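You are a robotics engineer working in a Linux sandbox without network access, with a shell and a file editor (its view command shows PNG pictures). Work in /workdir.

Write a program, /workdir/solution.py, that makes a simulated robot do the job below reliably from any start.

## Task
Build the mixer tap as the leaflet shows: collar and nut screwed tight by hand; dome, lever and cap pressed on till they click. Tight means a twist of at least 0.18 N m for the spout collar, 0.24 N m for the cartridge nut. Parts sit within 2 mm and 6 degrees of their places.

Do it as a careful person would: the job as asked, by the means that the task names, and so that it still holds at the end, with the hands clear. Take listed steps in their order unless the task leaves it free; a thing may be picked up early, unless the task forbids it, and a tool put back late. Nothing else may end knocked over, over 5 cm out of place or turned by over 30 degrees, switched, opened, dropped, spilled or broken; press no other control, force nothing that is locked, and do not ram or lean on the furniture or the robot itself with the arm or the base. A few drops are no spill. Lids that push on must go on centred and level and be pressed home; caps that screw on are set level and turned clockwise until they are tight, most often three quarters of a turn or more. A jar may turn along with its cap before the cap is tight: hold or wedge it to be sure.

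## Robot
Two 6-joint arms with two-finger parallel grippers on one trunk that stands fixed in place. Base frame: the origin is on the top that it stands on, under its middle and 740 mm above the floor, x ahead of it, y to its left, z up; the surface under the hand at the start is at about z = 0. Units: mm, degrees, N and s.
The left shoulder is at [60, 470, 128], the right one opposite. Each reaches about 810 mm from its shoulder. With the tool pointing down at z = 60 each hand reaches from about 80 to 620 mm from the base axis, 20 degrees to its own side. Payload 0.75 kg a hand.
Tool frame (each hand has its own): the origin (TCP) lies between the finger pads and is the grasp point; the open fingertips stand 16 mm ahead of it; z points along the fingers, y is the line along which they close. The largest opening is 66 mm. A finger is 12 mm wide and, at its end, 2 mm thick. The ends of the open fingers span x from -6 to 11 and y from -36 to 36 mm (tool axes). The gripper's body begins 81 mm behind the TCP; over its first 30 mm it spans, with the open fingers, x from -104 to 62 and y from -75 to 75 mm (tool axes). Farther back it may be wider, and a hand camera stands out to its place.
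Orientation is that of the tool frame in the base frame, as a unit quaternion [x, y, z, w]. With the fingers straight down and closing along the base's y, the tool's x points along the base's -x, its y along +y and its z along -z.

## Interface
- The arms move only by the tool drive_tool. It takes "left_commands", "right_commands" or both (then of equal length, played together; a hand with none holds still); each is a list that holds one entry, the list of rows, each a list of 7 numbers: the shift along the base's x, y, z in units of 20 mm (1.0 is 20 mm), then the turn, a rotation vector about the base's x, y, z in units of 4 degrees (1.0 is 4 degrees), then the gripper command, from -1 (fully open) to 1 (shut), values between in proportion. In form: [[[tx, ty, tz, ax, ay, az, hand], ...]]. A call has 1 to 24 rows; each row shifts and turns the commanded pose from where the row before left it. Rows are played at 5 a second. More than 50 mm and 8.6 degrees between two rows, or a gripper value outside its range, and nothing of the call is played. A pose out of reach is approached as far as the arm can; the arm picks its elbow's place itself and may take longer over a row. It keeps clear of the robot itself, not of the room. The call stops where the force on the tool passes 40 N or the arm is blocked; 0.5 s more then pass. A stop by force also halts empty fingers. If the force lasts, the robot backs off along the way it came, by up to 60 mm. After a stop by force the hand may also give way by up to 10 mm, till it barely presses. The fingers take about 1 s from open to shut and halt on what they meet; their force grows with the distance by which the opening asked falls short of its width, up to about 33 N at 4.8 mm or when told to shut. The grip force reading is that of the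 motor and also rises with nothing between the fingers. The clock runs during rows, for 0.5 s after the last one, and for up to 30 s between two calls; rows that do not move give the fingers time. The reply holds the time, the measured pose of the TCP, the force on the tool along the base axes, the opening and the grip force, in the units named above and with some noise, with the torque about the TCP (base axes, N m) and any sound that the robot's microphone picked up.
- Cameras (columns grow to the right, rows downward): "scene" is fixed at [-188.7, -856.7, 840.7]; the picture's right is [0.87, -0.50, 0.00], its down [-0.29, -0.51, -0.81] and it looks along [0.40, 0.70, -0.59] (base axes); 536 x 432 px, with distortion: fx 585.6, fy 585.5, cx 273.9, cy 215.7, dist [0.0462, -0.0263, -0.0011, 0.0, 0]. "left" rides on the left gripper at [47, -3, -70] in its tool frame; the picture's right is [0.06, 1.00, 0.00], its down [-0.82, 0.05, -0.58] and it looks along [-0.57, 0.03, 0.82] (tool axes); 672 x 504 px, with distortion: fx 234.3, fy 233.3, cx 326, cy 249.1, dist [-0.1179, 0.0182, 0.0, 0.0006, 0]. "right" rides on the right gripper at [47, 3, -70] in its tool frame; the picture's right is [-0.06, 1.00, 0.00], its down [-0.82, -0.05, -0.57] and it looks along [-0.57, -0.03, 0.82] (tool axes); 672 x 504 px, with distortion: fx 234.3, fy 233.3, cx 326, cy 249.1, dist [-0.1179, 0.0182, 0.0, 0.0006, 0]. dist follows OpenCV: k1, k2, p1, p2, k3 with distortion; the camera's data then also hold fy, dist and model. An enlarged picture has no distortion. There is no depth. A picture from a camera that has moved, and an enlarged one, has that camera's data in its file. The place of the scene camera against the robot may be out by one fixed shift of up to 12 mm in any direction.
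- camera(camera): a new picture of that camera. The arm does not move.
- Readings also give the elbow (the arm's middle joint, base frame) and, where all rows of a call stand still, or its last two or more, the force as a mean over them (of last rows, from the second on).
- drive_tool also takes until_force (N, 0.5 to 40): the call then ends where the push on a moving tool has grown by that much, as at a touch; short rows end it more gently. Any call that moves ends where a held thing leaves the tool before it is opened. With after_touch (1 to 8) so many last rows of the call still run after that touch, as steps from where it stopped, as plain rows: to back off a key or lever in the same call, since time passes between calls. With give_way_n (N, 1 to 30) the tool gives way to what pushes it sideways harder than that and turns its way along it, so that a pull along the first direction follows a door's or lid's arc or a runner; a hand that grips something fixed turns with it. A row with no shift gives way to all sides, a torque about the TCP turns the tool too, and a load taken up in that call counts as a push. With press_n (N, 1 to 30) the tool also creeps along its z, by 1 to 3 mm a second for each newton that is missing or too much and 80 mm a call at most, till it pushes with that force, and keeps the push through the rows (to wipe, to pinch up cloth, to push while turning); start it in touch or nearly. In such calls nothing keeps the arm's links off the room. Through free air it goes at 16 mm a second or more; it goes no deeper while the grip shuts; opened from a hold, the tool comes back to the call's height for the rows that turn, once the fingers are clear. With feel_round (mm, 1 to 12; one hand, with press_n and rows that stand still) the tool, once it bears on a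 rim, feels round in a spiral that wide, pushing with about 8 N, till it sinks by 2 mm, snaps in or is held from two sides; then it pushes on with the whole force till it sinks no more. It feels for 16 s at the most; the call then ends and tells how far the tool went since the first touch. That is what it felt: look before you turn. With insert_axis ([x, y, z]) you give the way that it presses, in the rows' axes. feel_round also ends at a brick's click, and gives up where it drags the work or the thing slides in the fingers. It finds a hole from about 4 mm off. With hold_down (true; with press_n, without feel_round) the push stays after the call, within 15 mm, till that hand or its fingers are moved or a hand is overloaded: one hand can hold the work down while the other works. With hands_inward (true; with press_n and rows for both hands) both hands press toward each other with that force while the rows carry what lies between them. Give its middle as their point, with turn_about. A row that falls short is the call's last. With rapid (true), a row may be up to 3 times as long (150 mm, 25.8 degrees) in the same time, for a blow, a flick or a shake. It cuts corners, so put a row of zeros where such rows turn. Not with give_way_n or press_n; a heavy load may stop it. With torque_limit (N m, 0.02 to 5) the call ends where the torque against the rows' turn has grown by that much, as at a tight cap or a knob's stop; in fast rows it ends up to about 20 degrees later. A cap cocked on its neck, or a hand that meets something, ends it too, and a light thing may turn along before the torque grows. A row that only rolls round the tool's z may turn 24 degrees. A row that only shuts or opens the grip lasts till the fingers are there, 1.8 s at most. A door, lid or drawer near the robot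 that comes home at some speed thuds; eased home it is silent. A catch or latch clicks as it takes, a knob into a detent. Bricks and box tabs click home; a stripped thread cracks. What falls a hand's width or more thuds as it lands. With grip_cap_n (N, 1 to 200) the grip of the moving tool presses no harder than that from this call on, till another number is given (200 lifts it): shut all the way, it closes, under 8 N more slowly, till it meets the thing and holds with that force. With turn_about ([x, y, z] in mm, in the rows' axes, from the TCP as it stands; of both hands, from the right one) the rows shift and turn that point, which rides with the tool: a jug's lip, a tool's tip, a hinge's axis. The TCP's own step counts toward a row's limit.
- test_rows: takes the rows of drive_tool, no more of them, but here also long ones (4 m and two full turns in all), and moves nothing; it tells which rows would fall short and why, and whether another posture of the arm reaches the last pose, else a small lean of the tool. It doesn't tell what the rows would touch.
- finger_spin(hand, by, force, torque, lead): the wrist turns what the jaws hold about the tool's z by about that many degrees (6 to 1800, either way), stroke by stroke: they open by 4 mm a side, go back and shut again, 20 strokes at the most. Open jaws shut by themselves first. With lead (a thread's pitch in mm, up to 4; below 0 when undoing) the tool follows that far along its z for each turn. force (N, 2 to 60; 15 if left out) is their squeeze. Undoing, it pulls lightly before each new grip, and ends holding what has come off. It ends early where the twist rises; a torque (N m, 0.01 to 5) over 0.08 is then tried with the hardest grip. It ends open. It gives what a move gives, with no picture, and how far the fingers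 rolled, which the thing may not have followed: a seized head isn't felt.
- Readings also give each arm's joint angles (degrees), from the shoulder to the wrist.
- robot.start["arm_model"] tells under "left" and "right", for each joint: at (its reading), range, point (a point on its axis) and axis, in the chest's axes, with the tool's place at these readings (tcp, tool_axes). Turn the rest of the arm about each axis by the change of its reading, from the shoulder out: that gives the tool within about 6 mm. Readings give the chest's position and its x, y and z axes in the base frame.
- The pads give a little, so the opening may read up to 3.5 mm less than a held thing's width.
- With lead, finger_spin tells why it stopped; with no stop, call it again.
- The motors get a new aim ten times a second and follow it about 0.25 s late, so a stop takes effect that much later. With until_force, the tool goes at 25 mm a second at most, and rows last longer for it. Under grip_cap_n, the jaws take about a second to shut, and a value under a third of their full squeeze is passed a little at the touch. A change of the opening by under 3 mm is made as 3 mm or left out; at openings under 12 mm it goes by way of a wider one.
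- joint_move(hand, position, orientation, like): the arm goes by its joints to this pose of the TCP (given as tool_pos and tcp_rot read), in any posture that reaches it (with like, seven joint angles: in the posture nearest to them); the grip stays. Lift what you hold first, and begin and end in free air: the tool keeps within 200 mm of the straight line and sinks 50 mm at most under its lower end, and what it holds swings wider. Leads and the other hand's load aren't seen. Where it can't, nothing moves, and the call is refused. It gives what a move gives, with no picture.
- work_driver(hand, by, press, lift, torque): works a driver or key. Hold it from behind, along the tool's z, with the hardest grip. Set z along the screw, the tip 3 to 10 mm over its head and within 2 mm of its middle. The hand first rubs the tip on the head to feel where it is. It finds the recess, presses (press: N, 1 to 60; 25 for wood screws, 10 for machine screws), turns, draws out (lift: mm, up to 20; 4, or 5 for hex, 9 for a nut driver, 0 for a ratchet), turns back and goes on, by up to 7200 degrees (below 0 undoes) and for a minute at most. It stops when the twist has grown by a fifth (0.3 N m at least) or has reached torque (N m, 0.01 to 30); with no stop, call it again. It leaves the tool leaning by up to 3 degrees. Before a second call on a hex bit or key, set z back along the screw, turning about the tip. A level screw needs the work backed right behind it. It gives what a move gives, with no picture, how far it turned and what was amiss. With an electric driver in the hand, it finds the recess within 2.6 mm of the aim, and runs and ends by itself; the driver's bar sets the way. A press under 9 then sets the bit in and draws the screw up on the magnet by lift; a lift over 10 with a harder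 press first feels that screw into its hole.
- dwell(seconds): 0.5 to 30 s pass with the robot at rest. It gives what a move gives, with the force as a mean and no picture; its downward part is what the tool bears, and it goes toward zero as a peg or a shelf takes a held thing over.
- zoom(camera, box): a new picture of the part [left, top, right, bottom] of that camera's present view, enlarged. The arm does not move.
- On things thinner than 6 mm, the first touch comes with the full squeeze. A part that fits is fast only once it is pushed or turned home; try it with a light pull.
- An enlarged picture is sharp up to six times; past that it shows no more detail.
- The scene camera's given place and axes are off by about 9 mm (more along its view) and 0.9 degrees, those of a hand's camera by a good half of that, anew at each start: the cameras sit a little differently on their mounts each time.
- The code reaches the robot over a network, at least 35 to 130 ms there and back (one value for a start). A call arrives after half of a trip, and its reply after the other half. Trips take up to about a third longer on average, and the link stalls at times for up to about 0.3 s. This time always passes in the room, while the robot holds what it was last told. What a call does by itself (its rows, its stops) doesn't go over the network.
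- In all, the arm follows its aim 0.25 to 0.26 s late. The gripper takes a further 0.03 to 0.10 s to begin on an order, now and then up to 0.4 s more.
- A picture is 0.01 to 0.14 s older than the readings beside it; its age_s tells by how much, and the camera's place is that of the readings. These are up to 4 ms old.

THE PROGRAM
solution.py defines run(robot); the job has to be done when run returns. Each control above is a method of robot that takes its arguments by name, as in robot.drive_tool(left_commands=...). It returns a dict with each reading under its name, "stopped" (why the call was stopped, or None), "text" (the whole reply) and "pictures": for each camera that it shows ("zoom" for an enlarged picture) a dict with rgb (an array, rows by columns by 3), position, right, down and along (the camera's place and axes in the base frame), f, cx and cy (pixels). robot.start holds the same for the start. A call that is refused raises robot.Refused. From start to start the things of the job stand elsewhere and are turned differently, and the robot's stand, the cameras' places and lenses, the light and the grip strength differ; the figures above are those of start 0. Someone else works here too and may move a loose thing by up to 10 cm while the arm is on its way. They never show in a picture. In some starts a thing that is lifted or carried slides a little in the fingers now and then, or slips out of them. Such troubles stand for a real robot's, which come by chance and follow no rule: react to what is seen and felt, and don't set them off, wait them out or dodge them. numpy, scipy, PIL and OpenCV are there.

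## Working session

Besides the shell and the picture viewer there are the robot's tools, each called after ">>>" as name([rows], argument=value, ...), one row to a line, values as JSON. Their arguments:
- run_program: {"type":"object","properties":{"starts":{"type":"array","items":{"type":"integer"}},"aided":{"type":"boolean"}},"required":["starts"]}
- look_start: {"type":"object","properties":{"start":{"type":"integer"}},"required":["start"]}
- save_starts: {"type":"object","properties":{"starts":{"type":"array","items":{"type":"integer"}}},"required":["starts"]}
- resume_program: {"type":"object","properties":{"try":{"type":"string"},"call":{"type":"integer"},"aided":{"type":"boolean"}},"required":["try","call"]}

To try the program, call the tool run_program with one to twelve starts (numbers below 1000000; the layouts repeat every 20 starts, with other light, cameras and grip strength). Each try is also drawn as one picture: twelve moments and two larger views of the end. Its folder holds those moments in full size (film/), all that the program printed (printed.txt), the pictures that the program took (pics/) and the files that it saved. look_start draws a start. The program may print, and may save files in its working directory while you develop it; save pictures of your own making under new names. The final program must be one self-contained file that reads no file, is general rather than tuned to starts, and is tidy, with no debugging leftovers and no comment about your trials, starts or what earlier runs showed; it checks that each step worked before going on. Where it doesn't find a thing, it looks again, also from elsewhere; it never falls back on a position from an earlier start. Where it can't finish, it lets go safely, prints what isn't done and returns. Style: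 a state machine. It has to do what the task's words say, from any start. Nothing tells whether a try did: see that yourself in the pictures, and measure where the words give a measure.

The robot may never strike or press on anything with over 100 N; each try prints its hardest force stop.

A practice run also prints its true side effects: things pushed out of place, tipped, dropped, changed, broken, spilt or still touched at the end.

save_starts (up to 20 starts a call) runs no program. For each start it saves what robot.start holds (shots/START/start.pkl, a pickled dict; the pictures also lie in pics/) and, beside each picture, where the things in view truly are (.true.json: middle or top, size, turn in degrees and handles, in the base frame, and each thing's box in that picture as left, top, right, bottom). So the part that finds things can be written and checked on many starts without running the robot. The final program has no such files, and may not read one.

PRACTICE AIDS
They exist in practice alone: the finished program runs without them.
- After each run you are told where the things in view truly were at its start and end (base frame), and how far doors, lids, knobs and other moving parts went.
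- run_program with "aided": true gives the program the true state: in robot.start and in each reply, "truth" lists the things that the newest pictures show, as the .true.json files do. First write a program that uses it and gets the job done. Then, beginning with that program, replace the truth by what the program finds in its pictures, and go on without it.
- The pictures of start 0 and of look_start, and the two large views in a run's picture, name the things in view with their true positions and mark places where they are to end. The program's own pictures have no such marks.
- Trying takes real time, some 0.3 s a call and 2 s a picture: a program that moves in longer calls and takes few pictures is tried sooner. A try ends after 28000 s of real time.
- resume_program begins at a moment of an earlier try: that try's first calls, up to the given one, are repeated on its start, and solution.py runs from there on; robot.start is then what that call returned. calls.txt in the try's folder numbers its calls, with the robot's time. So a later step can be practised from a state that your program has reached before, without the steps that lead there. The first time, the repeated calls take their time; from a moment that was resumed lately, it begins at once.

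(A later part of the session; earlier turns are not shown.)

```bash
cd /workdir && cat src/j_handle.py src/l_screw.py src/z_dev.py
```

```text
# ---------------------------------------------------------------- choosing grasps and viewpoints

SETTING_LEANS = range(15, 56, 5)
ANY_LEANS = range(-135, 136, 10)


def hand_yaw(T):
    return wrap(heading(T[:3, 1]) - 90)


def grasp_pose(T, height, yaw, lean):
    """The tool's pose that holds a part's round wall at a height, with the fingers leaning from its axis."""
    R = upright_to(T[:3, 2]) @ hand_axes(yaw, lean)
    return pose(carry(T, height * Z) - R @ PAD, R)


def approach_height(part, T, tool):
    """How far above a grasp the fingers are clear of the part's body."""
    return carry(T, part.shape.hull)[:, 2].max() - carry(tool, PAD)[2] + 18


def strain(arm, T):
    """How awkward a pose of the tool is; infinite if the arm can't take it."""
    q = arm.posture(T)
    if q is None:
        return np.inf
    stretch = arm.chain.stretch(arm.chain.tool(q))
    return size([q[3] / 60, max(0, 50 - q[4]) / 20, max(0, q[4] - 95) / 20, q[5] / 90, max(0, stretch - 540) / 30]) ** 2


def crowding(T, opening, solids, least):
    """The cost of the hand's being near things; infinite if it is nearer than least."""
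    room = clearance(carry(T, hand_points(opening)), solids)
    return (max(0, least + 5 - room) / 4) ** 2 if room > least else np.inf


def grasps(rig, part, T, leans):
    """The ways to take a part that lies at T, as cost, arm and tool's pose, the cheapest first."""
    around = rig.obstacles([part.name, "board", "table"])
    ground, own = rig.solids["board"] + rig.solids["table"], part.solids(T)
    rises = [rise for rise in (0, 1.7, 3.4, 5.1) if part.grip + rise < part.shape.high + 3]
    found = []
    for lean in leans:
        for yaw in heading(T[:3, 2]) + np.arange(0, 360, 15):
            tool = grasp_pose(T, part.grip, yaw, lean)
            points = carry(tool, hand_points(part.opening))
            rise = next((rise for rise in rises if clearance(points + rise * Z, ground) > 1.5), None)
            if rise is None or tool[2, 2] > -0.5:
                continue
            tool = raised(tool, rise)
            above = approach_height(part, T, tool)
            cost = (between(tool[:3, 2], -Z) / 35) ** 2 + (between(tool[:3, 1], Z) - 90) ** 2 / 400 + rise / 4
            cost += max(crowding(raised(tool, share * above), part.opening, around + own, 1) for share in (0, 0.5, 1))
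            for arm in rig.arms if cost < np.inf else ():
                if strain(arm, raised(tool, max(above, part.lift) + 15)) < np.inf:
                    found.append((cost + strain(arm, tool), arm, tool))
    return sorted((one for one in found if one[0] < np.inf), key=lambda one: one[0])


def setting_turn(arm, part, held):
    """The cost and the best angle for setting on the tap a part that is held so in the tool."""
    rig = arm.rig
    solids = (rig.solids["slab"] + rig.solids["leaflet"] + [drum(min(18, part.width / 2 - 6), SLAB_TOP, COLUMN_TOP)]
              + [solid for other in rig.parts if other.mounted for solid in other.solids()[1:]])
    inward = bearing(arm, np.zeros(3)) - hand_yaw(inverse(held))
    turns = [] if part.has_bar else list(inward + np.arange(-45, 46, 15))
    options = []
    for turn in turns + [part.turn] * (part.turn is not None):
        tools = [part.at(height, turn) @ inverse(held) for height in (part.clear + 22, part.seat)]
        cost = sum(strain(arm, tool) + crowding(tool, part.width, solids, 0.5) for tool in tools) / 2
        amiss = 0 if part.turn is None else abs(wrap(turn - part.turn))
        options.append((cost + (amiss > 1) + amiss / 120, turn))
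    return min(options)


def plan_grasp(rig, part, T):
    """The arm and the tool's pose to take a part with, so that it can go straight on the tap; else None."""
    least, best = np.inf, None
    for cost, arm, tool in grasps(rig, part, T, SETTING_LEANS):
        if cost < least:
            cost += setting_turn(arm, part, inverse(tool) @ T)[0]
            if cost < least:
                least, best = cost, (arm, tool)
    return best


def resting_places(rig, arm, part, T):
    """Free places on the board for a part that lay at T, in which it lies handily for this arm."""
    axis, solids, places = T[:3, 2], rig.obstacles([part.name, "board", "table"]), []
    R, lying = T[:3, :3] if part.shape.extras else np.eye(3), tilt(T) > 45
    if lying:
        R = rot((90 - tilt(T)) * unit(np.cross(Z, axis))) @ T[:3, :3]
    for spot in level_grid(-120, 80, -320, 320, BOARD_TOP, 40).reshape(-1, 3):
        handy = bearing(arm, spot) + 180 - heading(axis) if lying else -heading(R[:, 0])
        for rank, off in enumerate((70, -70, 45, -45, 95, -95) if lying else (0, 25, -25, 50, -50)):
            place = pose(spot, rot((handy + off) * Z) @ R)
            place = raised(place, BOARD_TOP - carry(place, part.shape.skin)[:, 2].min())
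            points = carry(place, part.shape.skin)
            room = min(clearance(points, solids), 25 + (BOARD_HALF - np.abs(points[:, :2])).min())
            if room > 35:
                places.append((rank / 6 + abs(size(spot - arm.shoulder) - 420) / 80 + 60 / room, place))
    return [place for _, place in sorted(places, key=lambda one: one[0])]


def reached_places(arm, part, held, places):
    """Those of these places at which the arm can set down a part that it holds so."""
    solids = arm.rig.obstacles([part.name])
    for place in places:
        tool = place @ inverse(held)
        if (crowding(tool, part.opening, solids, 1) + crowding(raised(tool, 30), part.opening, solids, 14) < np.inf
                and strain(arm, tool) + strain(arm, raised(tool, 40)) < 8):
            yield place


def plan_shift(rig, part):
    """The arm and the tool's pose to take a part with, so that it can be laid down more handily; else None."""
    places = {arm: resting_places(rig, arm, part, part.T)[:120] for arm in rig.arms}
    for _, arm, tool in grasps(rig, part, part.T, ANY_LEANS)[:25]:
        if next(reached_places(arm, part, inverse(tool) @ part.T, places[arm]), None) is not None:
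            return arm, tool
    return None


def viewpoint(arm, target, distance, lean=20, yaw=0):
    """A posture from which this hand's camera has the target in clear view; None if there is none."""
    solids, options = arm.rig.obstacles() + arm.other.solids(), []
    for leaning in (10, 20, 30, 40, 50):
        for aside in (0, -30, 30, -60, 60):
            for farther in (0, 50, 100):
                T = arm.facing(target, distance + farther, bearing(arm, target) + aside, leaning)
                q = arm.posture(T)
                if q is not None and clearance(arm.outline(q), solids) > 20:
                    hidden = not unhidden((T @ arm.mount)[:3, 3], target, [s for s in solids if s.distance(target) > 8])
                    options.append((strain(arm, T) / 3 + abs(leaning - lean) / 15 + abs(aside - yaw) / 30
                                    + farther / 40 + 5 * hidden, q))
                    break
    return next((q for _, q in sorted(options, key=lambda option: option[0])[:6] if arm.route(q) is not None), None)


# ---------------------------------------------------------------- looking closely at a part

GOOD_FIT = 0.42


def close_views(arm, part, T, margin):
    """An enlarged picture of a part's body, and a whole one if it has a bar."""
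    corners = margin * np.vstack([np.eye(3), -np.eye(3)])
    frame = (carry(T, part.shape.turned.skin)[::3, None] + corners).reshape(-1, 3)
    return [arm.close_up(frame)] + ([arm.picture()] if part.has_bar else [])


def refit(part, views, T, screens=()):
    """The fit of a part that should be very near T."""
    shape = part.shape if part.has_bar else part.shape.turned
    return Fit(shape, views, T, (1.5, 1.5, 1.5, 3, 3, 2 if part.has_bar else 0.01), screens)


def fit_anew(part, views, T, screens=()):
    """The fit of a part that is only roughly at T."""
    fit = pinpoint(part.shape, views[:1], T, screens)
    if part.has_bar:
        return Fit(part.shape, views, swung(part.shape, fit.T, views[1:])[1], (0.7, 0.7, 0.7, 1.5, 1.5, 3), screens)
    return fit


def find_near(arm, part, T, screens):
    """The fit of a part that should be at T, from new pictures; it is sought more widely if it isn't."""
    views = close_views(arm, part, T, 12)
    fit = refit(part, views, T, screens)
    say('   refit', part.name, round(fit.score, 2), fit.count, gap(fit.T, T))
    if fit.score < GOOD_FIT + 0.05:
        fit = max(fit, fit_anew(part, views, T, screens), key=lambda one: one.score)
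        say('   anew', round(fit.score, 2), fit.count, gap(fit.T, T))
    if part.shape is CARTRIDGE:
        fit.T = keyed(fit.T, views[0])
    return fit


# ---------------------------------------------------------------- turning and pressing parts on the tap

STROKE_LEAN = 22.0
PITCH = 1.5
FINGERTIP = np.array([8.0, 0.0, 17.0])


def holds(arm, part):
    """Whether the shut jaws stand as wide as this part."""
    return arm.jaws == 0 and abs(arm.reads("opening") - part.width + 1.2) < 3.5


def withdraw(arm):
    """Draws the hand back along its fingers, or upward, till it is clear of everything."""
    start, solids, points = arm.tool, arm.rig.obstacles(), np.vstack([hand_points(arm.jaws), hand_points(0)])
    for way in (unit(Z - start[:3, 2]), -start[:3, 2], Z):
        poses = [shifted(start, back * way) for back in range(10, 121, 10)]
        rooms = [clearance(carry(T, points), solids) for T in poses]
        count = next((k + 1 for k, room in enumerate(rooms) if room > 16), len(rooms))
        if all(arm.posture(T) is not None for T in poses[:count]):
            arm.glide(poses[count - 1], 10, rest=3)
            return
    arm.nudge(-40 * start[:3, 2], rows=5, rest=3)


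class Winder:
    """Turns a part that sits on the tap about the tap's axis, stroke by stroke."""

    def __init__(self, arm, part):
        self.arm, self.part, self.height = arm, part, part.T[2, 3]
        self.ahead = bearing(arm, np.zeros(3))
        self.half = next((half for half in range(58, 10, -4)
                          if all(arm.posture(raised(self.hold(side * half), 5)) is not None for side in (-1, 1))), 10)
        self.bias = np.zeros(3)

    def hold(self, swing):
        """The tool's pose on the part, swung aside from the line from the shoulder."""
        return grasp_pose(self.part.at(self.height), self.part.grip, self.ahead + swing, STROKE_LEAN)

    @property
    def swing(self):
        return wrap(hand_yaw(self.arm.tool) - self.ahead)

    def reach(self):
        """Brings the open hand down round the part."""
        arm, tool = self.arm, self.hold(0)
        if size(carry(arm.tool, PAD) - carry(tool, PAD)) < 8:
            arm.set_jaws(self.part.opening)
            arm.glide(self.hold(self.swing), 10, rest=0)
            return
        park(arm.other)
        arm.jaws = self.part.opening
        arm.travel(arm.posture(raised(tool, approach_height(self.part, self.part.T, tool) + 5)), rest=3)
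        follow_tap(arm.rig, arm.picture())
        arm.glide(tool, 6, rest=0)

    def regrip(self, swing):
        """Opens, swings round and closes squarely, since a grip off the middle drags the tap along."""
        arm, start = self.arm, self.swing
        arm.jaws, arm.trim = self.part.opening, np.zeros(6)
        swings = start + (swing - start) * eased(abs(swing - start) / 9.2)
        arm.follow(arm.postures(shifted(self.hold(angle), self.bias) for angle in swings), rest=1, wait=1)
        self.bias += 0.7 * (carry(self.hold(swing), PAD) - carry(arm.tool, PAD))
        follow_tap(arm.rig, arm.picture())
        for _ in range(3):
            miss = carry(self.hold(swing), PAD) - carry(arm.tool, PAD)
            say('   regrip', round(swing), miss, 'bias', self.bias, 'home', arm.rig.solids['board'][0].T[:2, 3])
            if size(miss[:2]) < 1.5 and abs(miss[2]) < 2.0:
                break
            arm.nudge(miss)
        arm.set_jaws(0)
        say('   closed', carry(arm.tool, PAD), arm.reads('contact_force'), arm.reads('opening'))
        if not holds(arm, self.part):
            raise Setback(f"the {self.part.name} is not between the fingers")

    def turn(self, angle, push=0.0, **options):
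        """Turns the hand as it stands; tells whether it got all the way."""
        arm, start = self.arm, self.arm.tool
        postures = arm.postures(turned(start, share * angle * Z, np.zeros(3)) for share in eased(abs(angle) / 9.2))
        try:
            arm.follow(postures, 0, [push] * len(postures), **options)
        except Stopped:
            return False
        finally:
            self.part.T = pose(R=rot(wrap(hand_yaw(arm.tool) - hand_yaw(start)) * Z)) @ self.part.T
            say('   turned', round(wrap(hand_yaw(arm.tool) - hand_yaw(start)), 1), carry(arm.tool, PAD), 'F', arm.reads('contact_force'), 'M', arm.reads('wrist_torque'))
        return True

    def is_tight(self):
        """Turns on by small steps while bearing down on the tap, and feels whether the twist builds up."""
        if self.swing < 40 - self.half:
            self.regrip(20.0)
        arm, start, twists, enough = self.arm, self.arm.tool, [], self.part.twist + 0.15
        for step in range(1, 18):
            arm.follow(arm.postures([turned(start, -2 * step * Z, np.zeros(3))]), 1, [min(8, 2 * step)])
            twists.append(float(arm.reads("wrist_torque")[2]))
            say('   tighten', step, round(wrap(hand_yaw(arm.tool) - hand_yaw(start)), 1), 'F', arm.reads('contact_force'), 'M', arm.reads('wrist_torque'), 'J6', round(lag(arm)[5], 2))
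            if step > 1 and min(twists[-2:]) > enough or step > 6 and max(twists[-3:]) < 0.16:
                break
        arm.follow([arm.q], rest=1)
        return min(twists[-2:]) > enough - 0.03

    def screw(self):
        """Runs the part down its thread till it is tight."""
        part = self.part
        for _ in range(int(2 * 360 * (part.rest - part.seat) / PITCH / (2 * self.half))):
            self.regrip(self.half)
            tight = not self.turn(-2 * self.half, torque_limit=0.28) and self.is_tight()
            self.height = part.T[2, 3] = max(part.seat, self.height - (self.half - self.swing) / 360 * PITCH)
            if tight:
                return
        raise Setback(f"the {part.name} does not get tight")

    def key(self):
        """Turns the cartridge to its angle, and there to and fro till its pins drop into their holes."""
        arm, part = self.arm, self.part
        for _ in range(4):
            amiss = wrap(part.turn - heading(part.T[:3, 0]))
            stroke = np.clip(amiss, -2 * self.half, 2 * self.half)
            self.regrip(-stroke / 2)
            top = carry(arm.tool, PAD)[2]
            self.turn(stroke, torque_limit=0.28)
            if stroke == amiss:
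                break
        for angle in (0, 6, -12, 18, -24, 30, -36):
            self.turn(angle, 6.0, torque_limit=0.2)
            if top - carry(arm.tool, PAD)[2] > 0.6 * (part.rest - part.seat):
                arm.follow([arm.q], rest=1)
                part.T = part.at(part.seat)
                return
        raise Setback("the cartridge's pins do not find their holes")


def press_home(arm, part):
    """Presses on a part's top with the fingertips, harder and harder, till it clicks."""
    rig, R = arm.rig, hand_axes(bearing(arm, np.zeros(3)), 25)
    touching = pose((part.rest + part.shape.high) * Z - R @ FINGERTIP, R)
    arm.jaws = part.tip_gap
    arm.travel(arm.posture(raised(touching, 20)), rest=0)
    arm.come_down(raised(touching, 1.5), FINGERTIP, (1.2, 1.0))
    q, snaps, forces = arm.posture(raised(touching, -1), arm.q), rig.snaps, [0, 10, 16, 22, 27, 32, 37, 42]
    try:
        for force, harder in zip(forces, forces[1:]):
            arm.follow([q] * 3, 1, np.linspace(force, harder, 4)[1:], FINGERTIP)
            say('   thumb', harder, carry(arm.tool, FINGERTIP), 'F', arm.reads('contact_force'), arm.reads('opening'))
            if rig.snaps > snaps:
                break
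        arm.follow([q] * 3, 0, np.linspace(harder, 0, 4)[1:], FINGERTIP)
    except Stopped:
        pass
    arm.glide(raised(touching, 25), 6, rest=0)


# ================================================================ development only
import pickle, time, traceback, os, collections
np.set_printoptions(precision=2, suppress=True, linewidth=170)
LOG = open('log.txt', 'w')
def say(*a):
    print(*a, file=LOG, flush=True)
class Rec:
    def __init__(s, robot):
        s._r = robot; s.start = robot.start; s.Refused = robot.Refused; s.log = [('start', {}, s._lite(robot.start))]; s.n0 = 0
    def _lite(s, r):
        r = dict(r); r['pictures'] = {k: {a: b for a, b in p.items() if a != 'rgb'} for k, p in r.get('pictures', {}).items()}; return r
    def __getattr__(s, n):
        def f(**kw):
            r = getattr(s._r, n)(**kw); s.log.append((n, kw, s._lite(r)))
            t = [l for l in r['text'].split('\n') if l and not l.startswith(('left', 'right', 'chest', 'time_s', 'taken', 'truth'))]
            if t and n not in ('camera', 'zoom'): say('   #', s.n0 + len(s.log) - 1, n, ' | '.join(t)[:300])
            return r
        return f
VIEWS = {}
_old_view = Arm._view
def _new_view(self, picture):
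    v = _old_view(self, picture); VIEWS[len(self.rig.robot.log) - 1] = dict(T=v.T, q=v.q, hand=self.hand, tool=v.T @ inverse(self.mount), opening=float(self.reads('opening')), held=self.held, white=self.white); return v
Arm._view = _new_view
NAMES = {'lower slide ring': 'slide ring', 'upper slide ring': 'slide ring', 'spout': 'tap spout', 'collar': 'spout collar', 'cartridge': 'tap cartridge', 'nut': 'cartridge nut', 'dome': 'dome cover', 'lever': 'tap lever', 'cap': 'lever cap'}
def truth(rig, name):
    for n, kw, r in rig.robot.log[::-1]:
        t = [t for t in r.get('truth') or [] if t['name'] == name]
        if t: return t
def say_part(job, T):
    rig, p = job.rig, job.part; ts, b = truth(rig, NAMES[p.name]), truth(rig, 'tap body'); x = ''
    if ts and b:
        R = rot((b[0]['yaw'] + 90) * Z); c = carry(T, p.shape.middle - {'cap': 2.7, 'cartridge': 2.35}.get(p.name, 0) * Z); f = lambda t: R.T @ (np.array(t['centre']) - [*b[0]['centre'][:2], 0]) - c
        t = min(ts, key=lambda t: size(f(t))); x = f"truth d {f(t).round(1)} tilt {t['tilt']} yaw {wrap(t['yaw'] - b[0]['yaw'] - 90 * (p.name == 'cartridge'))}"
    say('   part', T[:3, 3], 'tilt', round(tilt(T), 1), 'yaw', round(heading(T[:3, 0]), 1), x, 'open', job.arm.reads('opening'))
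def lag(arm):
    return arm.chain.joints(arm.aim, arm.q) - arm.q
T0 = time.time(); RESUME = None; STOP = lambda job, state: False
def say_state(job, state):
    rig = job.rig; n = rig.robot.n0 + len(rig.robot.log) - 1
    say('STATE', state.__name__, job.part.name, job.arm.hand, 'call', n, 't', rig.reading['time_s'], 'real', round(time.time() - T0))
    if state.__name__ not in ('choose', 'fasten', 'survey'): checkpoint(job, state, n)
    if STOP(job, state): raise KeyboardInterrupt
def checkpoint(job, state, n):
    rig = job.rig
    if not os.path.exists('ck_start.pkl'): pickle.dump((rig.start, rig.slab.image, rig.slab.known), open('ck_start.pkl', 'wb'))
    CK[n, state.__name__] = pickle.dumps(dict(solids={k: [(s.T, s.half, s.is_round) for s in v] for k, v in rig.solids.items()}, snaps=rig.snaps,
             arms=[{k: v for k, v in a.__dict__.items() if k not in ('rig', 'chain')} for a in rig.arms],
             parts=[{k: v for k, v in p.__dict__.items() if k in ('T', 'mounted', 'done')} for p in rig.parts], reading=rig.robot._lite(rig.reading),
             job={k: v for k, v in job.__dict__.items() if k not in ('rig', 'arm', 'part', 'ruled_out')}, arm=rig.arms.index(job.arm), part=rig.parts.index(job.part)))
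    pickle.dump(CK, open('ck.pkl', 'wb'))
CK = {}
def restore(robot, run, n, name=None):
    cks = pickle.load(open(f'/workdir/runs/{run}/ck.pkl', 'rb')); key = [k for k in cks if k[0] == n and name in (None, k[1])][0]; d = pickle.loads(cks[key])
    now = robot.start; robot.start, *slab = pickle.load(open(f'/workdir/runs/{run}/ck_start.pkl', 'rb')); job = Job(robot); rig = job.rig; robot.n0 = n
    rig.reading = now if 'left_tool_pos' in now else d['reading']; rig.snaps = d['snaps']
    rig.slab.image, rig.slab.known = slab; rig.solids = {k: [Solid(*s) for s in v] for k, v in d['solids'].items()}
    for a, s in zip(rig.arms, d['arms']): a.__dict__.update(s)
    for p, s in zip(rig.parts, d['parts']): p.__dict__.update(s)
    job.__dict__.update(d['job']); job.arm, job.part = rig.arms[d['arm']], rig.parts[d['part']]
    return job, getattr(job, key[1])
def main(job, state): job.run(state)
def run(robot):
    robot = Rec(robot)
    if RESUME: job, state = restore(robot, *RESUME)
    else: job = Job(robot); state = job.survey
    try: main(job, state)
    except KeyboardInterrupt: pass
    except Exception: print(traceback.format_exc()[-400:]); say(traceback.format_exc())
    finally:
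        pickle.dump(robot.log, open('log.pkl', 'wb')); pickle.dump(dict(views=VIEWS), open('state.pkl', 'wb')); say('real', round(time.time() - T0), 'cpu', round(time.process_time()))
```

```bash
cd /workdir; ls runs | tail -20
```

```text
027_start8
027_start9
028_start10
028_start11
028_start12
028_start13
028_start14
028_start15
028_start16
028_start17
028_start18
028_start19
029_start0
029_start11
029_start17
029_start3
029_start4
029_start5
029_start7
029_start8
```

```bash
cd /workdir && grep -v "runners" runs/029_start0/log.txt | sed -n 1,70p | cut -c1-200
```

```text
STATE survey lower slide ring left call 0 t 0.0 real 0
STATE scan lower slide ring left call 32 t 81.2 real 198
STATE choose lower slide ring left call 53 t 137.5 real 446
STATE examine lower slide ring left call 53 t 137.5 real 446
   examined 0.6 283 [-0.59  0.39  1.41  0.29  0.15 -0.  ]
   as collar 0.49
   part [ 99.91 270.39  25.41] tilt 0.3 yaw -0.0 truth d [ 0.1 -0.4 -0.9] tilt 0 yaw -90.0 open 65.9
STATE grasp lower slide ring left call 55 t 171.9 real 508
   plan left yaw -3 lean 20 pad [ 0.  -0.   2.5]
   refit lower slide ring 0.61 295 [-0.13 -0.43 -0.49 -0.22 -0.25 -0.  ]
        miss [-0.6  -0.28 -4.33] side 0.56
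        miss [-0.73  0.48 -2.68] side -0.06
        miss [-0.06  0.05 -0.55] side -0.01
   at part [-0.03  0.03 -0.55  0.1   0.18  0.03] [ 1.4 -0.5  2.3]
   refit lower slide ring 0.59 238 [ 0.28 -0.37 -0.14 -0.08 -0.18 -0.  ]
   part [ 99.99 271.37  41.36] tilt 0.2 yaw 0.0 truth d [ 0.  -0.4 -0.9] tilt 0 yaw -90.0 open 50.8
STATE bring lower slide ring left call 65 t 192.9 real 569
   setting 0.4 -55
   tap moved [ 0.01 -0.07] 0.01 tilt [-0.04 -0.07] dz -0.1
   refit lower slide ring 0.61 237 [ 0.03  0.53  0.19 -0.05 -0.09 -0.  ]
   part [ -0.57  -0.28 174.61] tilt 0.2 yaw -55.3 truth d [ 0.6 -0.7 -0.1] tilt 0 yaw -145.0 open 50.8
STATE insert lower slide ring left call 69 t 204.2 real 606
        miss [-0.89  0.15 -5.04] side 0.71
        miss [-0.25  0.3  -1.15] side 0.06
        miss [-0.05  0.17 -0.01] side -0.05
   hover True [  0.05  -0.17 165.01] [ 3.8 -5.   1.4]
   entered [ -0.33  -0.17 157.82] [ 3.5 -4.9  1.1]
   refit lower slide ring 0.62 187 [ 0.45 -0.28 -0.39 -0.16 -0.22  0.  ]
   part [  0.12  -0.45 157.43] tilt 0.4 yaw -55.3 truth d [-0.1  0.4  0.1] tilt 0 yaw -145.0 open 50.8
   down [ 0.15 -0.2  93.35] 0.7 [-0.5  0.6  9.5]
SETBACK lower slide ring insert it does not go down
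STATE recover lower slide ring left call 79 t 223.4 real 678
   refit lower slide ring 0.62 237 [-0.27  0.2   0.31  0.23  0.29 -0.  ]
   part [ -0.69   1.89 178.04] tilt 0.4 yaw -54.7 truth d [ 1.7 -0.9  0.5] tilt 0 yaw -145.0 open 50.8
STATE bring lower slide ring left call 82 t 231.2 real 716
   setting 0.4 -55
   tap moved [ 0.86 -1.35] 0.01 tilt [ 0.   -0.05] dz -0.02
   refit lower slide ring 0.62 237 [-0.09  0.04  0.01  0.02 -0.01  0.  ]
   part [  0.17  -1.76 176.69] tilt 0.1 yaw -55.3 truth d [ 0.8 -0.2 -0.2] tilt 0 yaw -145.0 open 50.8
STATE insert lower slide ring left call 85 t 233.5 real 727
        miss [-0.45 -0.39 -1.26] side 0.6
        miss [ 0.49  0.74 -0.84] side -0.81
        miss [0.63 0.37 0.6 ] side -0.74
        miss [-1.08 -0.89 -3.42] side 1.41
        miss [ 0.05 -0.47  0.92] side 0.2
   hover True [ -0.43   1.06 164.08] [ 2.7 -4.6  1. ]
   entered [ -0.52   0.43 157.43] [ 4.6 -5.9  1.5]
   refit lower slide ring 0.59 161 [-0.01 -0.3  -0.2   0.07 -0.02  0.  ]
   part [ -0.53   0.13 157.23] tilt 0.2 yaw -55.2 truth d [ 0.5 -0.1 -0.7] tilt 0 yaw -145.0 open 50.8
   down [-0.12 -0.47 93.77] 0.7 [-1.2  2.1 10.2]
SETBACK lower slide ring insert it does not go down
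STATE recover lower slide ring left call 99 t 256.8 real 814
   refit lower slide ring 0.61 236 [ 0.   -0.04  0.35 -0.05  0.05 -0.  ]
   part [  0.02   0.23 174.71] tilt 0.6 yaw -54.8 truth d [ 1.   0.7 -0.2] tilt 0 yaw -145.0 open 50.8
STATE bring lower slide ring left call 102 t 264.6 real 848
   setting 0.4 -55
   tap moved [-0.07  0.26] 0.0 tilt [-0.05 -0.07] dz -0.01
   refit lower slide ring 0.62 238 [ 0.36  0.14 -0.15  0.03 -0.01  0.  ]
   part [ -0.43   0.67 177.21] tilt 0.1 yaw -55.2 truth d [0.4 0.3 0.3] tilt 0 yaw -145.0 open 50.8
STATE insert lower slide ring left call 105 t 266.9 real 860
        miss [-0.06 -0.52  0.95] side 0.32
   hover True [ -0.09  -0.17 164.05] [ 3.  -2.9  1.3]
   entered [  0.21  -0.31 157.79] [ 1.4 -2.6  4.8]
   refit lower slide ring 0.6 116 [-0.01 -0.1  -0.05  7.06  4.6   0.09]
   part [  0.19  -0.41 157.74] tilt 8.5 yaw -55.4 truth d [ 0.6  0.7 -0.2] tilt 9 yaw -145.0 open 50.8
SETBACK lower slide ring insert it has caught at the rim
STATE recover lower slide ring left call 110 t 273.2 real 881
   refit lower slide ring 0.62 224 [-0.62  0.52  0.19  0.5   0.5   0.03]
   part [ -0.41  -0.   170.64] tilt 9.9 yaw -55.4 truth d [ 0.2  0.4 -0.1] tilt 10 yaw -145.0 open 50.8
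STATE bring lower slide ring left call 112 t 276.3 real 896
```

```bash
cd /workdir && grep -v "runners" runs/029_start5/log.txt | sed -n 1,75p | cut -c1-200
```

```text
STATE survey lower slide ring left call 0 t 0.0 real 0
STATE scan lower slide ring left call 32 t 83.5 real 205
STATE choose lower slide ring left call 53 t 140.4 real 500
STATE examine lower slide ring left call 53 t 140.4 real 500
   examined 0.63 284 [-0.7   0.39  1.09  0.23  0.25 -0.  ]
   as collar 0.52
   part [ 99.8  270.39  25.09] tilt 0.3 yaw 0.0 truth d [ 0.2 -0.4 -0.6] tilt 0 yaw -90.0 open 66.0
STATE grasp lower slide ring left call 55 t 174.7 real 558
   plan left yaw 3 lean 30 pad [ 0.  -0.   2.5]
   refit lower slide ring 0.62 289 [ 0.24 -0.28 -0.03 -0.22 -0.53  0.01]
        miss [ 0.72  2.06 -5.78] side 2.12
        miss [-0.51 -0.   -1.89] side -0.28
        miss [ 0.44 -0.84  0.46] side -0.47
   at part [ 0.39 -0.83  0.45  0.01 -0.23 -0.11] [0.3 0.  2.4]
   refit lower slide ring 0.63 227 [ 0.27  1.22 -0.29 -0.02 -0.05 -0.  ]
   part [100.19 271.13  42.54] tilt 0.4 yaw -0.0 truth d [-0.2 -0.1 -0. ] tilt 0 yaw -90.0 open 50.8
STATE bring lower slide ring left call 65 t 196.7 real 617
   setting 0.6 -62
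   tap moved [-0.19  0.  ] -0.0 tilt [-0.07 -0.11] dz -0.18
   refit lower slide ring 0.61 227 [-0.61  0.17  0.1  -0.1  -0.04 -0.  ]
   part [ -1.68  -0.64 180.31] tilt 0.6 yaw -62.5 truth d [ 0.7 -0.4 -0.8] tilt 0 yaw -153.0 open 50.8
STATE insert lower slide ring left call 69 t 208.6 real 656
        miss [ 0.79  1.31 -7.27] side 1.36
        miss [1.08 0.83 1.68] side 1.35
        miss [ 1.06  1.42 -7.54] side 1.65
        miss [ 0.31 -0.68  3.68] side -0.09
        miss [ 0.48 -0.1  -4.56] side 0.36
        miss [ 0.33  0.47 -2.9 ] side 0.53
        miss [-0.63 -0.11  0.31] side -0.6
   hover True [  0.63   0.11 164.69] [ 1.5 -1.7  1.3]
   entered [  0.23  -0.68 157.33] [ 0.4 -1.3  6.1]
   refit lower slide ring 0.6 99 [0.01 0.3  0.48 9.59 3.75 0.07]
   part [  0.24  -0.38 157.81] tilt 10.2 yaw -62.3 truth d [-0.4 -0.2 -0.3] tilt 12 yaw -153.0 open 50.8
SETBACK lower slide ring insert it has caught at the rim
STATE recover lower slide ring left call 84 t 227.8 real 720
   refit lower slide ring 0.63 202 [ 0.27  0.01 -0.41  0.69  1.45  0.22]
   part [  1.23  -1.3  167.44] tilt 12.3 yaw -62.4 truth d [-0.5 -0.2  0.1] tilt 12 yaw -153.0 open 50.6
STATE bring lower slide ring left call 86 t 231.0 real 735
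   setting 0.4 -62
   tap moved [ 0.02 -0.24] 0.01 tilt [-0.03 -0.12] dz -0.19
   refit lower slide ring 0.6 202 [-0.65  0.61  0.28  0.09  0.19 -0.  ]
   part [  0.8   -0.66 175.28] tilt 0.4 yaw -61.6 truth d [ 0.2 -0.3  0.2] tilt 0 yaw -153.0 open 50.6
STATE insert lower slide ring left call 89 t 234.5 real 751
        miss [ 0.9   0.37 -3.95] side 0.97
        miss [ 0.33 -0.01 -2.34] side 0.28
        miss [-1.05 -0.27 -2.06] side -1.04
        miss [-0.56 -0.75  0.37] side -0.87
        miss [ 1.63  0.21 -1.84] side 1.51
        miss [ 0.26  0.01 -2.17] side 0.23
        miss [ 0.15 -0.62  0.24] side -0.19
   hover True [ -0.51   1.22 164.76] [ 1.5 -2.7  1. ]
   entered [  0.01   0.53 162.64] [ 1.1 -0.9  0.9]
   refit lower slide ring 0.61 205 [ 0.01 -0.23 -0.15 -0.02 -0.04  0.  ]
   part [  0.03   0.3  162.49] tilt 1.1 yaw -62.0 truth d [ 0.  -0.3  0. ] tilt 1 yaw -153.0 open 50.6
SETBACK lower slide ring insert it has caught at the rim
STATE recover lower slide ring left call 102 t 250.7 real 803
   refit lower slide ring 0.6 202 [-0.04  0.03  0.15  0.1  -0.17  0.01]
   part [  1.14   1.39 182.56] tilt 1.7 yaw -62.0 truth d [-0.1 -0.5 -0.1] tilt 2 yaw -153.0 open 50.6
STATE bring lower slide ring left call 104 t 253.7 real 815
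   setting 0.5 -62
   tap moved [-0.4   0.29] 0.01 tilt [-0.08 -0.17] dz 0.01
   refit lower slide ring 0.6 202 [ 0.39 -0.1  -0.29  0.04  0.1   0.  ]
   part [ -0.05  -1.68 176.86] tilt 0.1 yaw -61.9 truth d [ 0.1 -0.3 -0.4] tilt 0 yaw -153.0 open 50.6
STATE insert lower slide ring left call 107 t 256.1 real 827
        miss [ 0.47  0.6  -4.83] side 0.72
        miss [ 0.4   0.66 -4.52] side 0.69
        miss [-0.19 -0.06 -1.5 ] side -0.2
        miss [-0.31  0.08 -1.41] side -0.23
        miss [ 0.21 -0.88  2.06] side -0.28
        miss [ 1.45  0.69 -3.79] side 1.6
        miss [ 1.05 -0.03 -0.48] side 0.89
        miss [ 1.57 -0.28 -2.86] side 1.21
        miss [-0.19 -0.71 -2.91] side -0.52
        miss [-0.69 -0.07 -3.95] side -0.63
        miss [-1.06  0.21 -2.5 ] side -0.8
```

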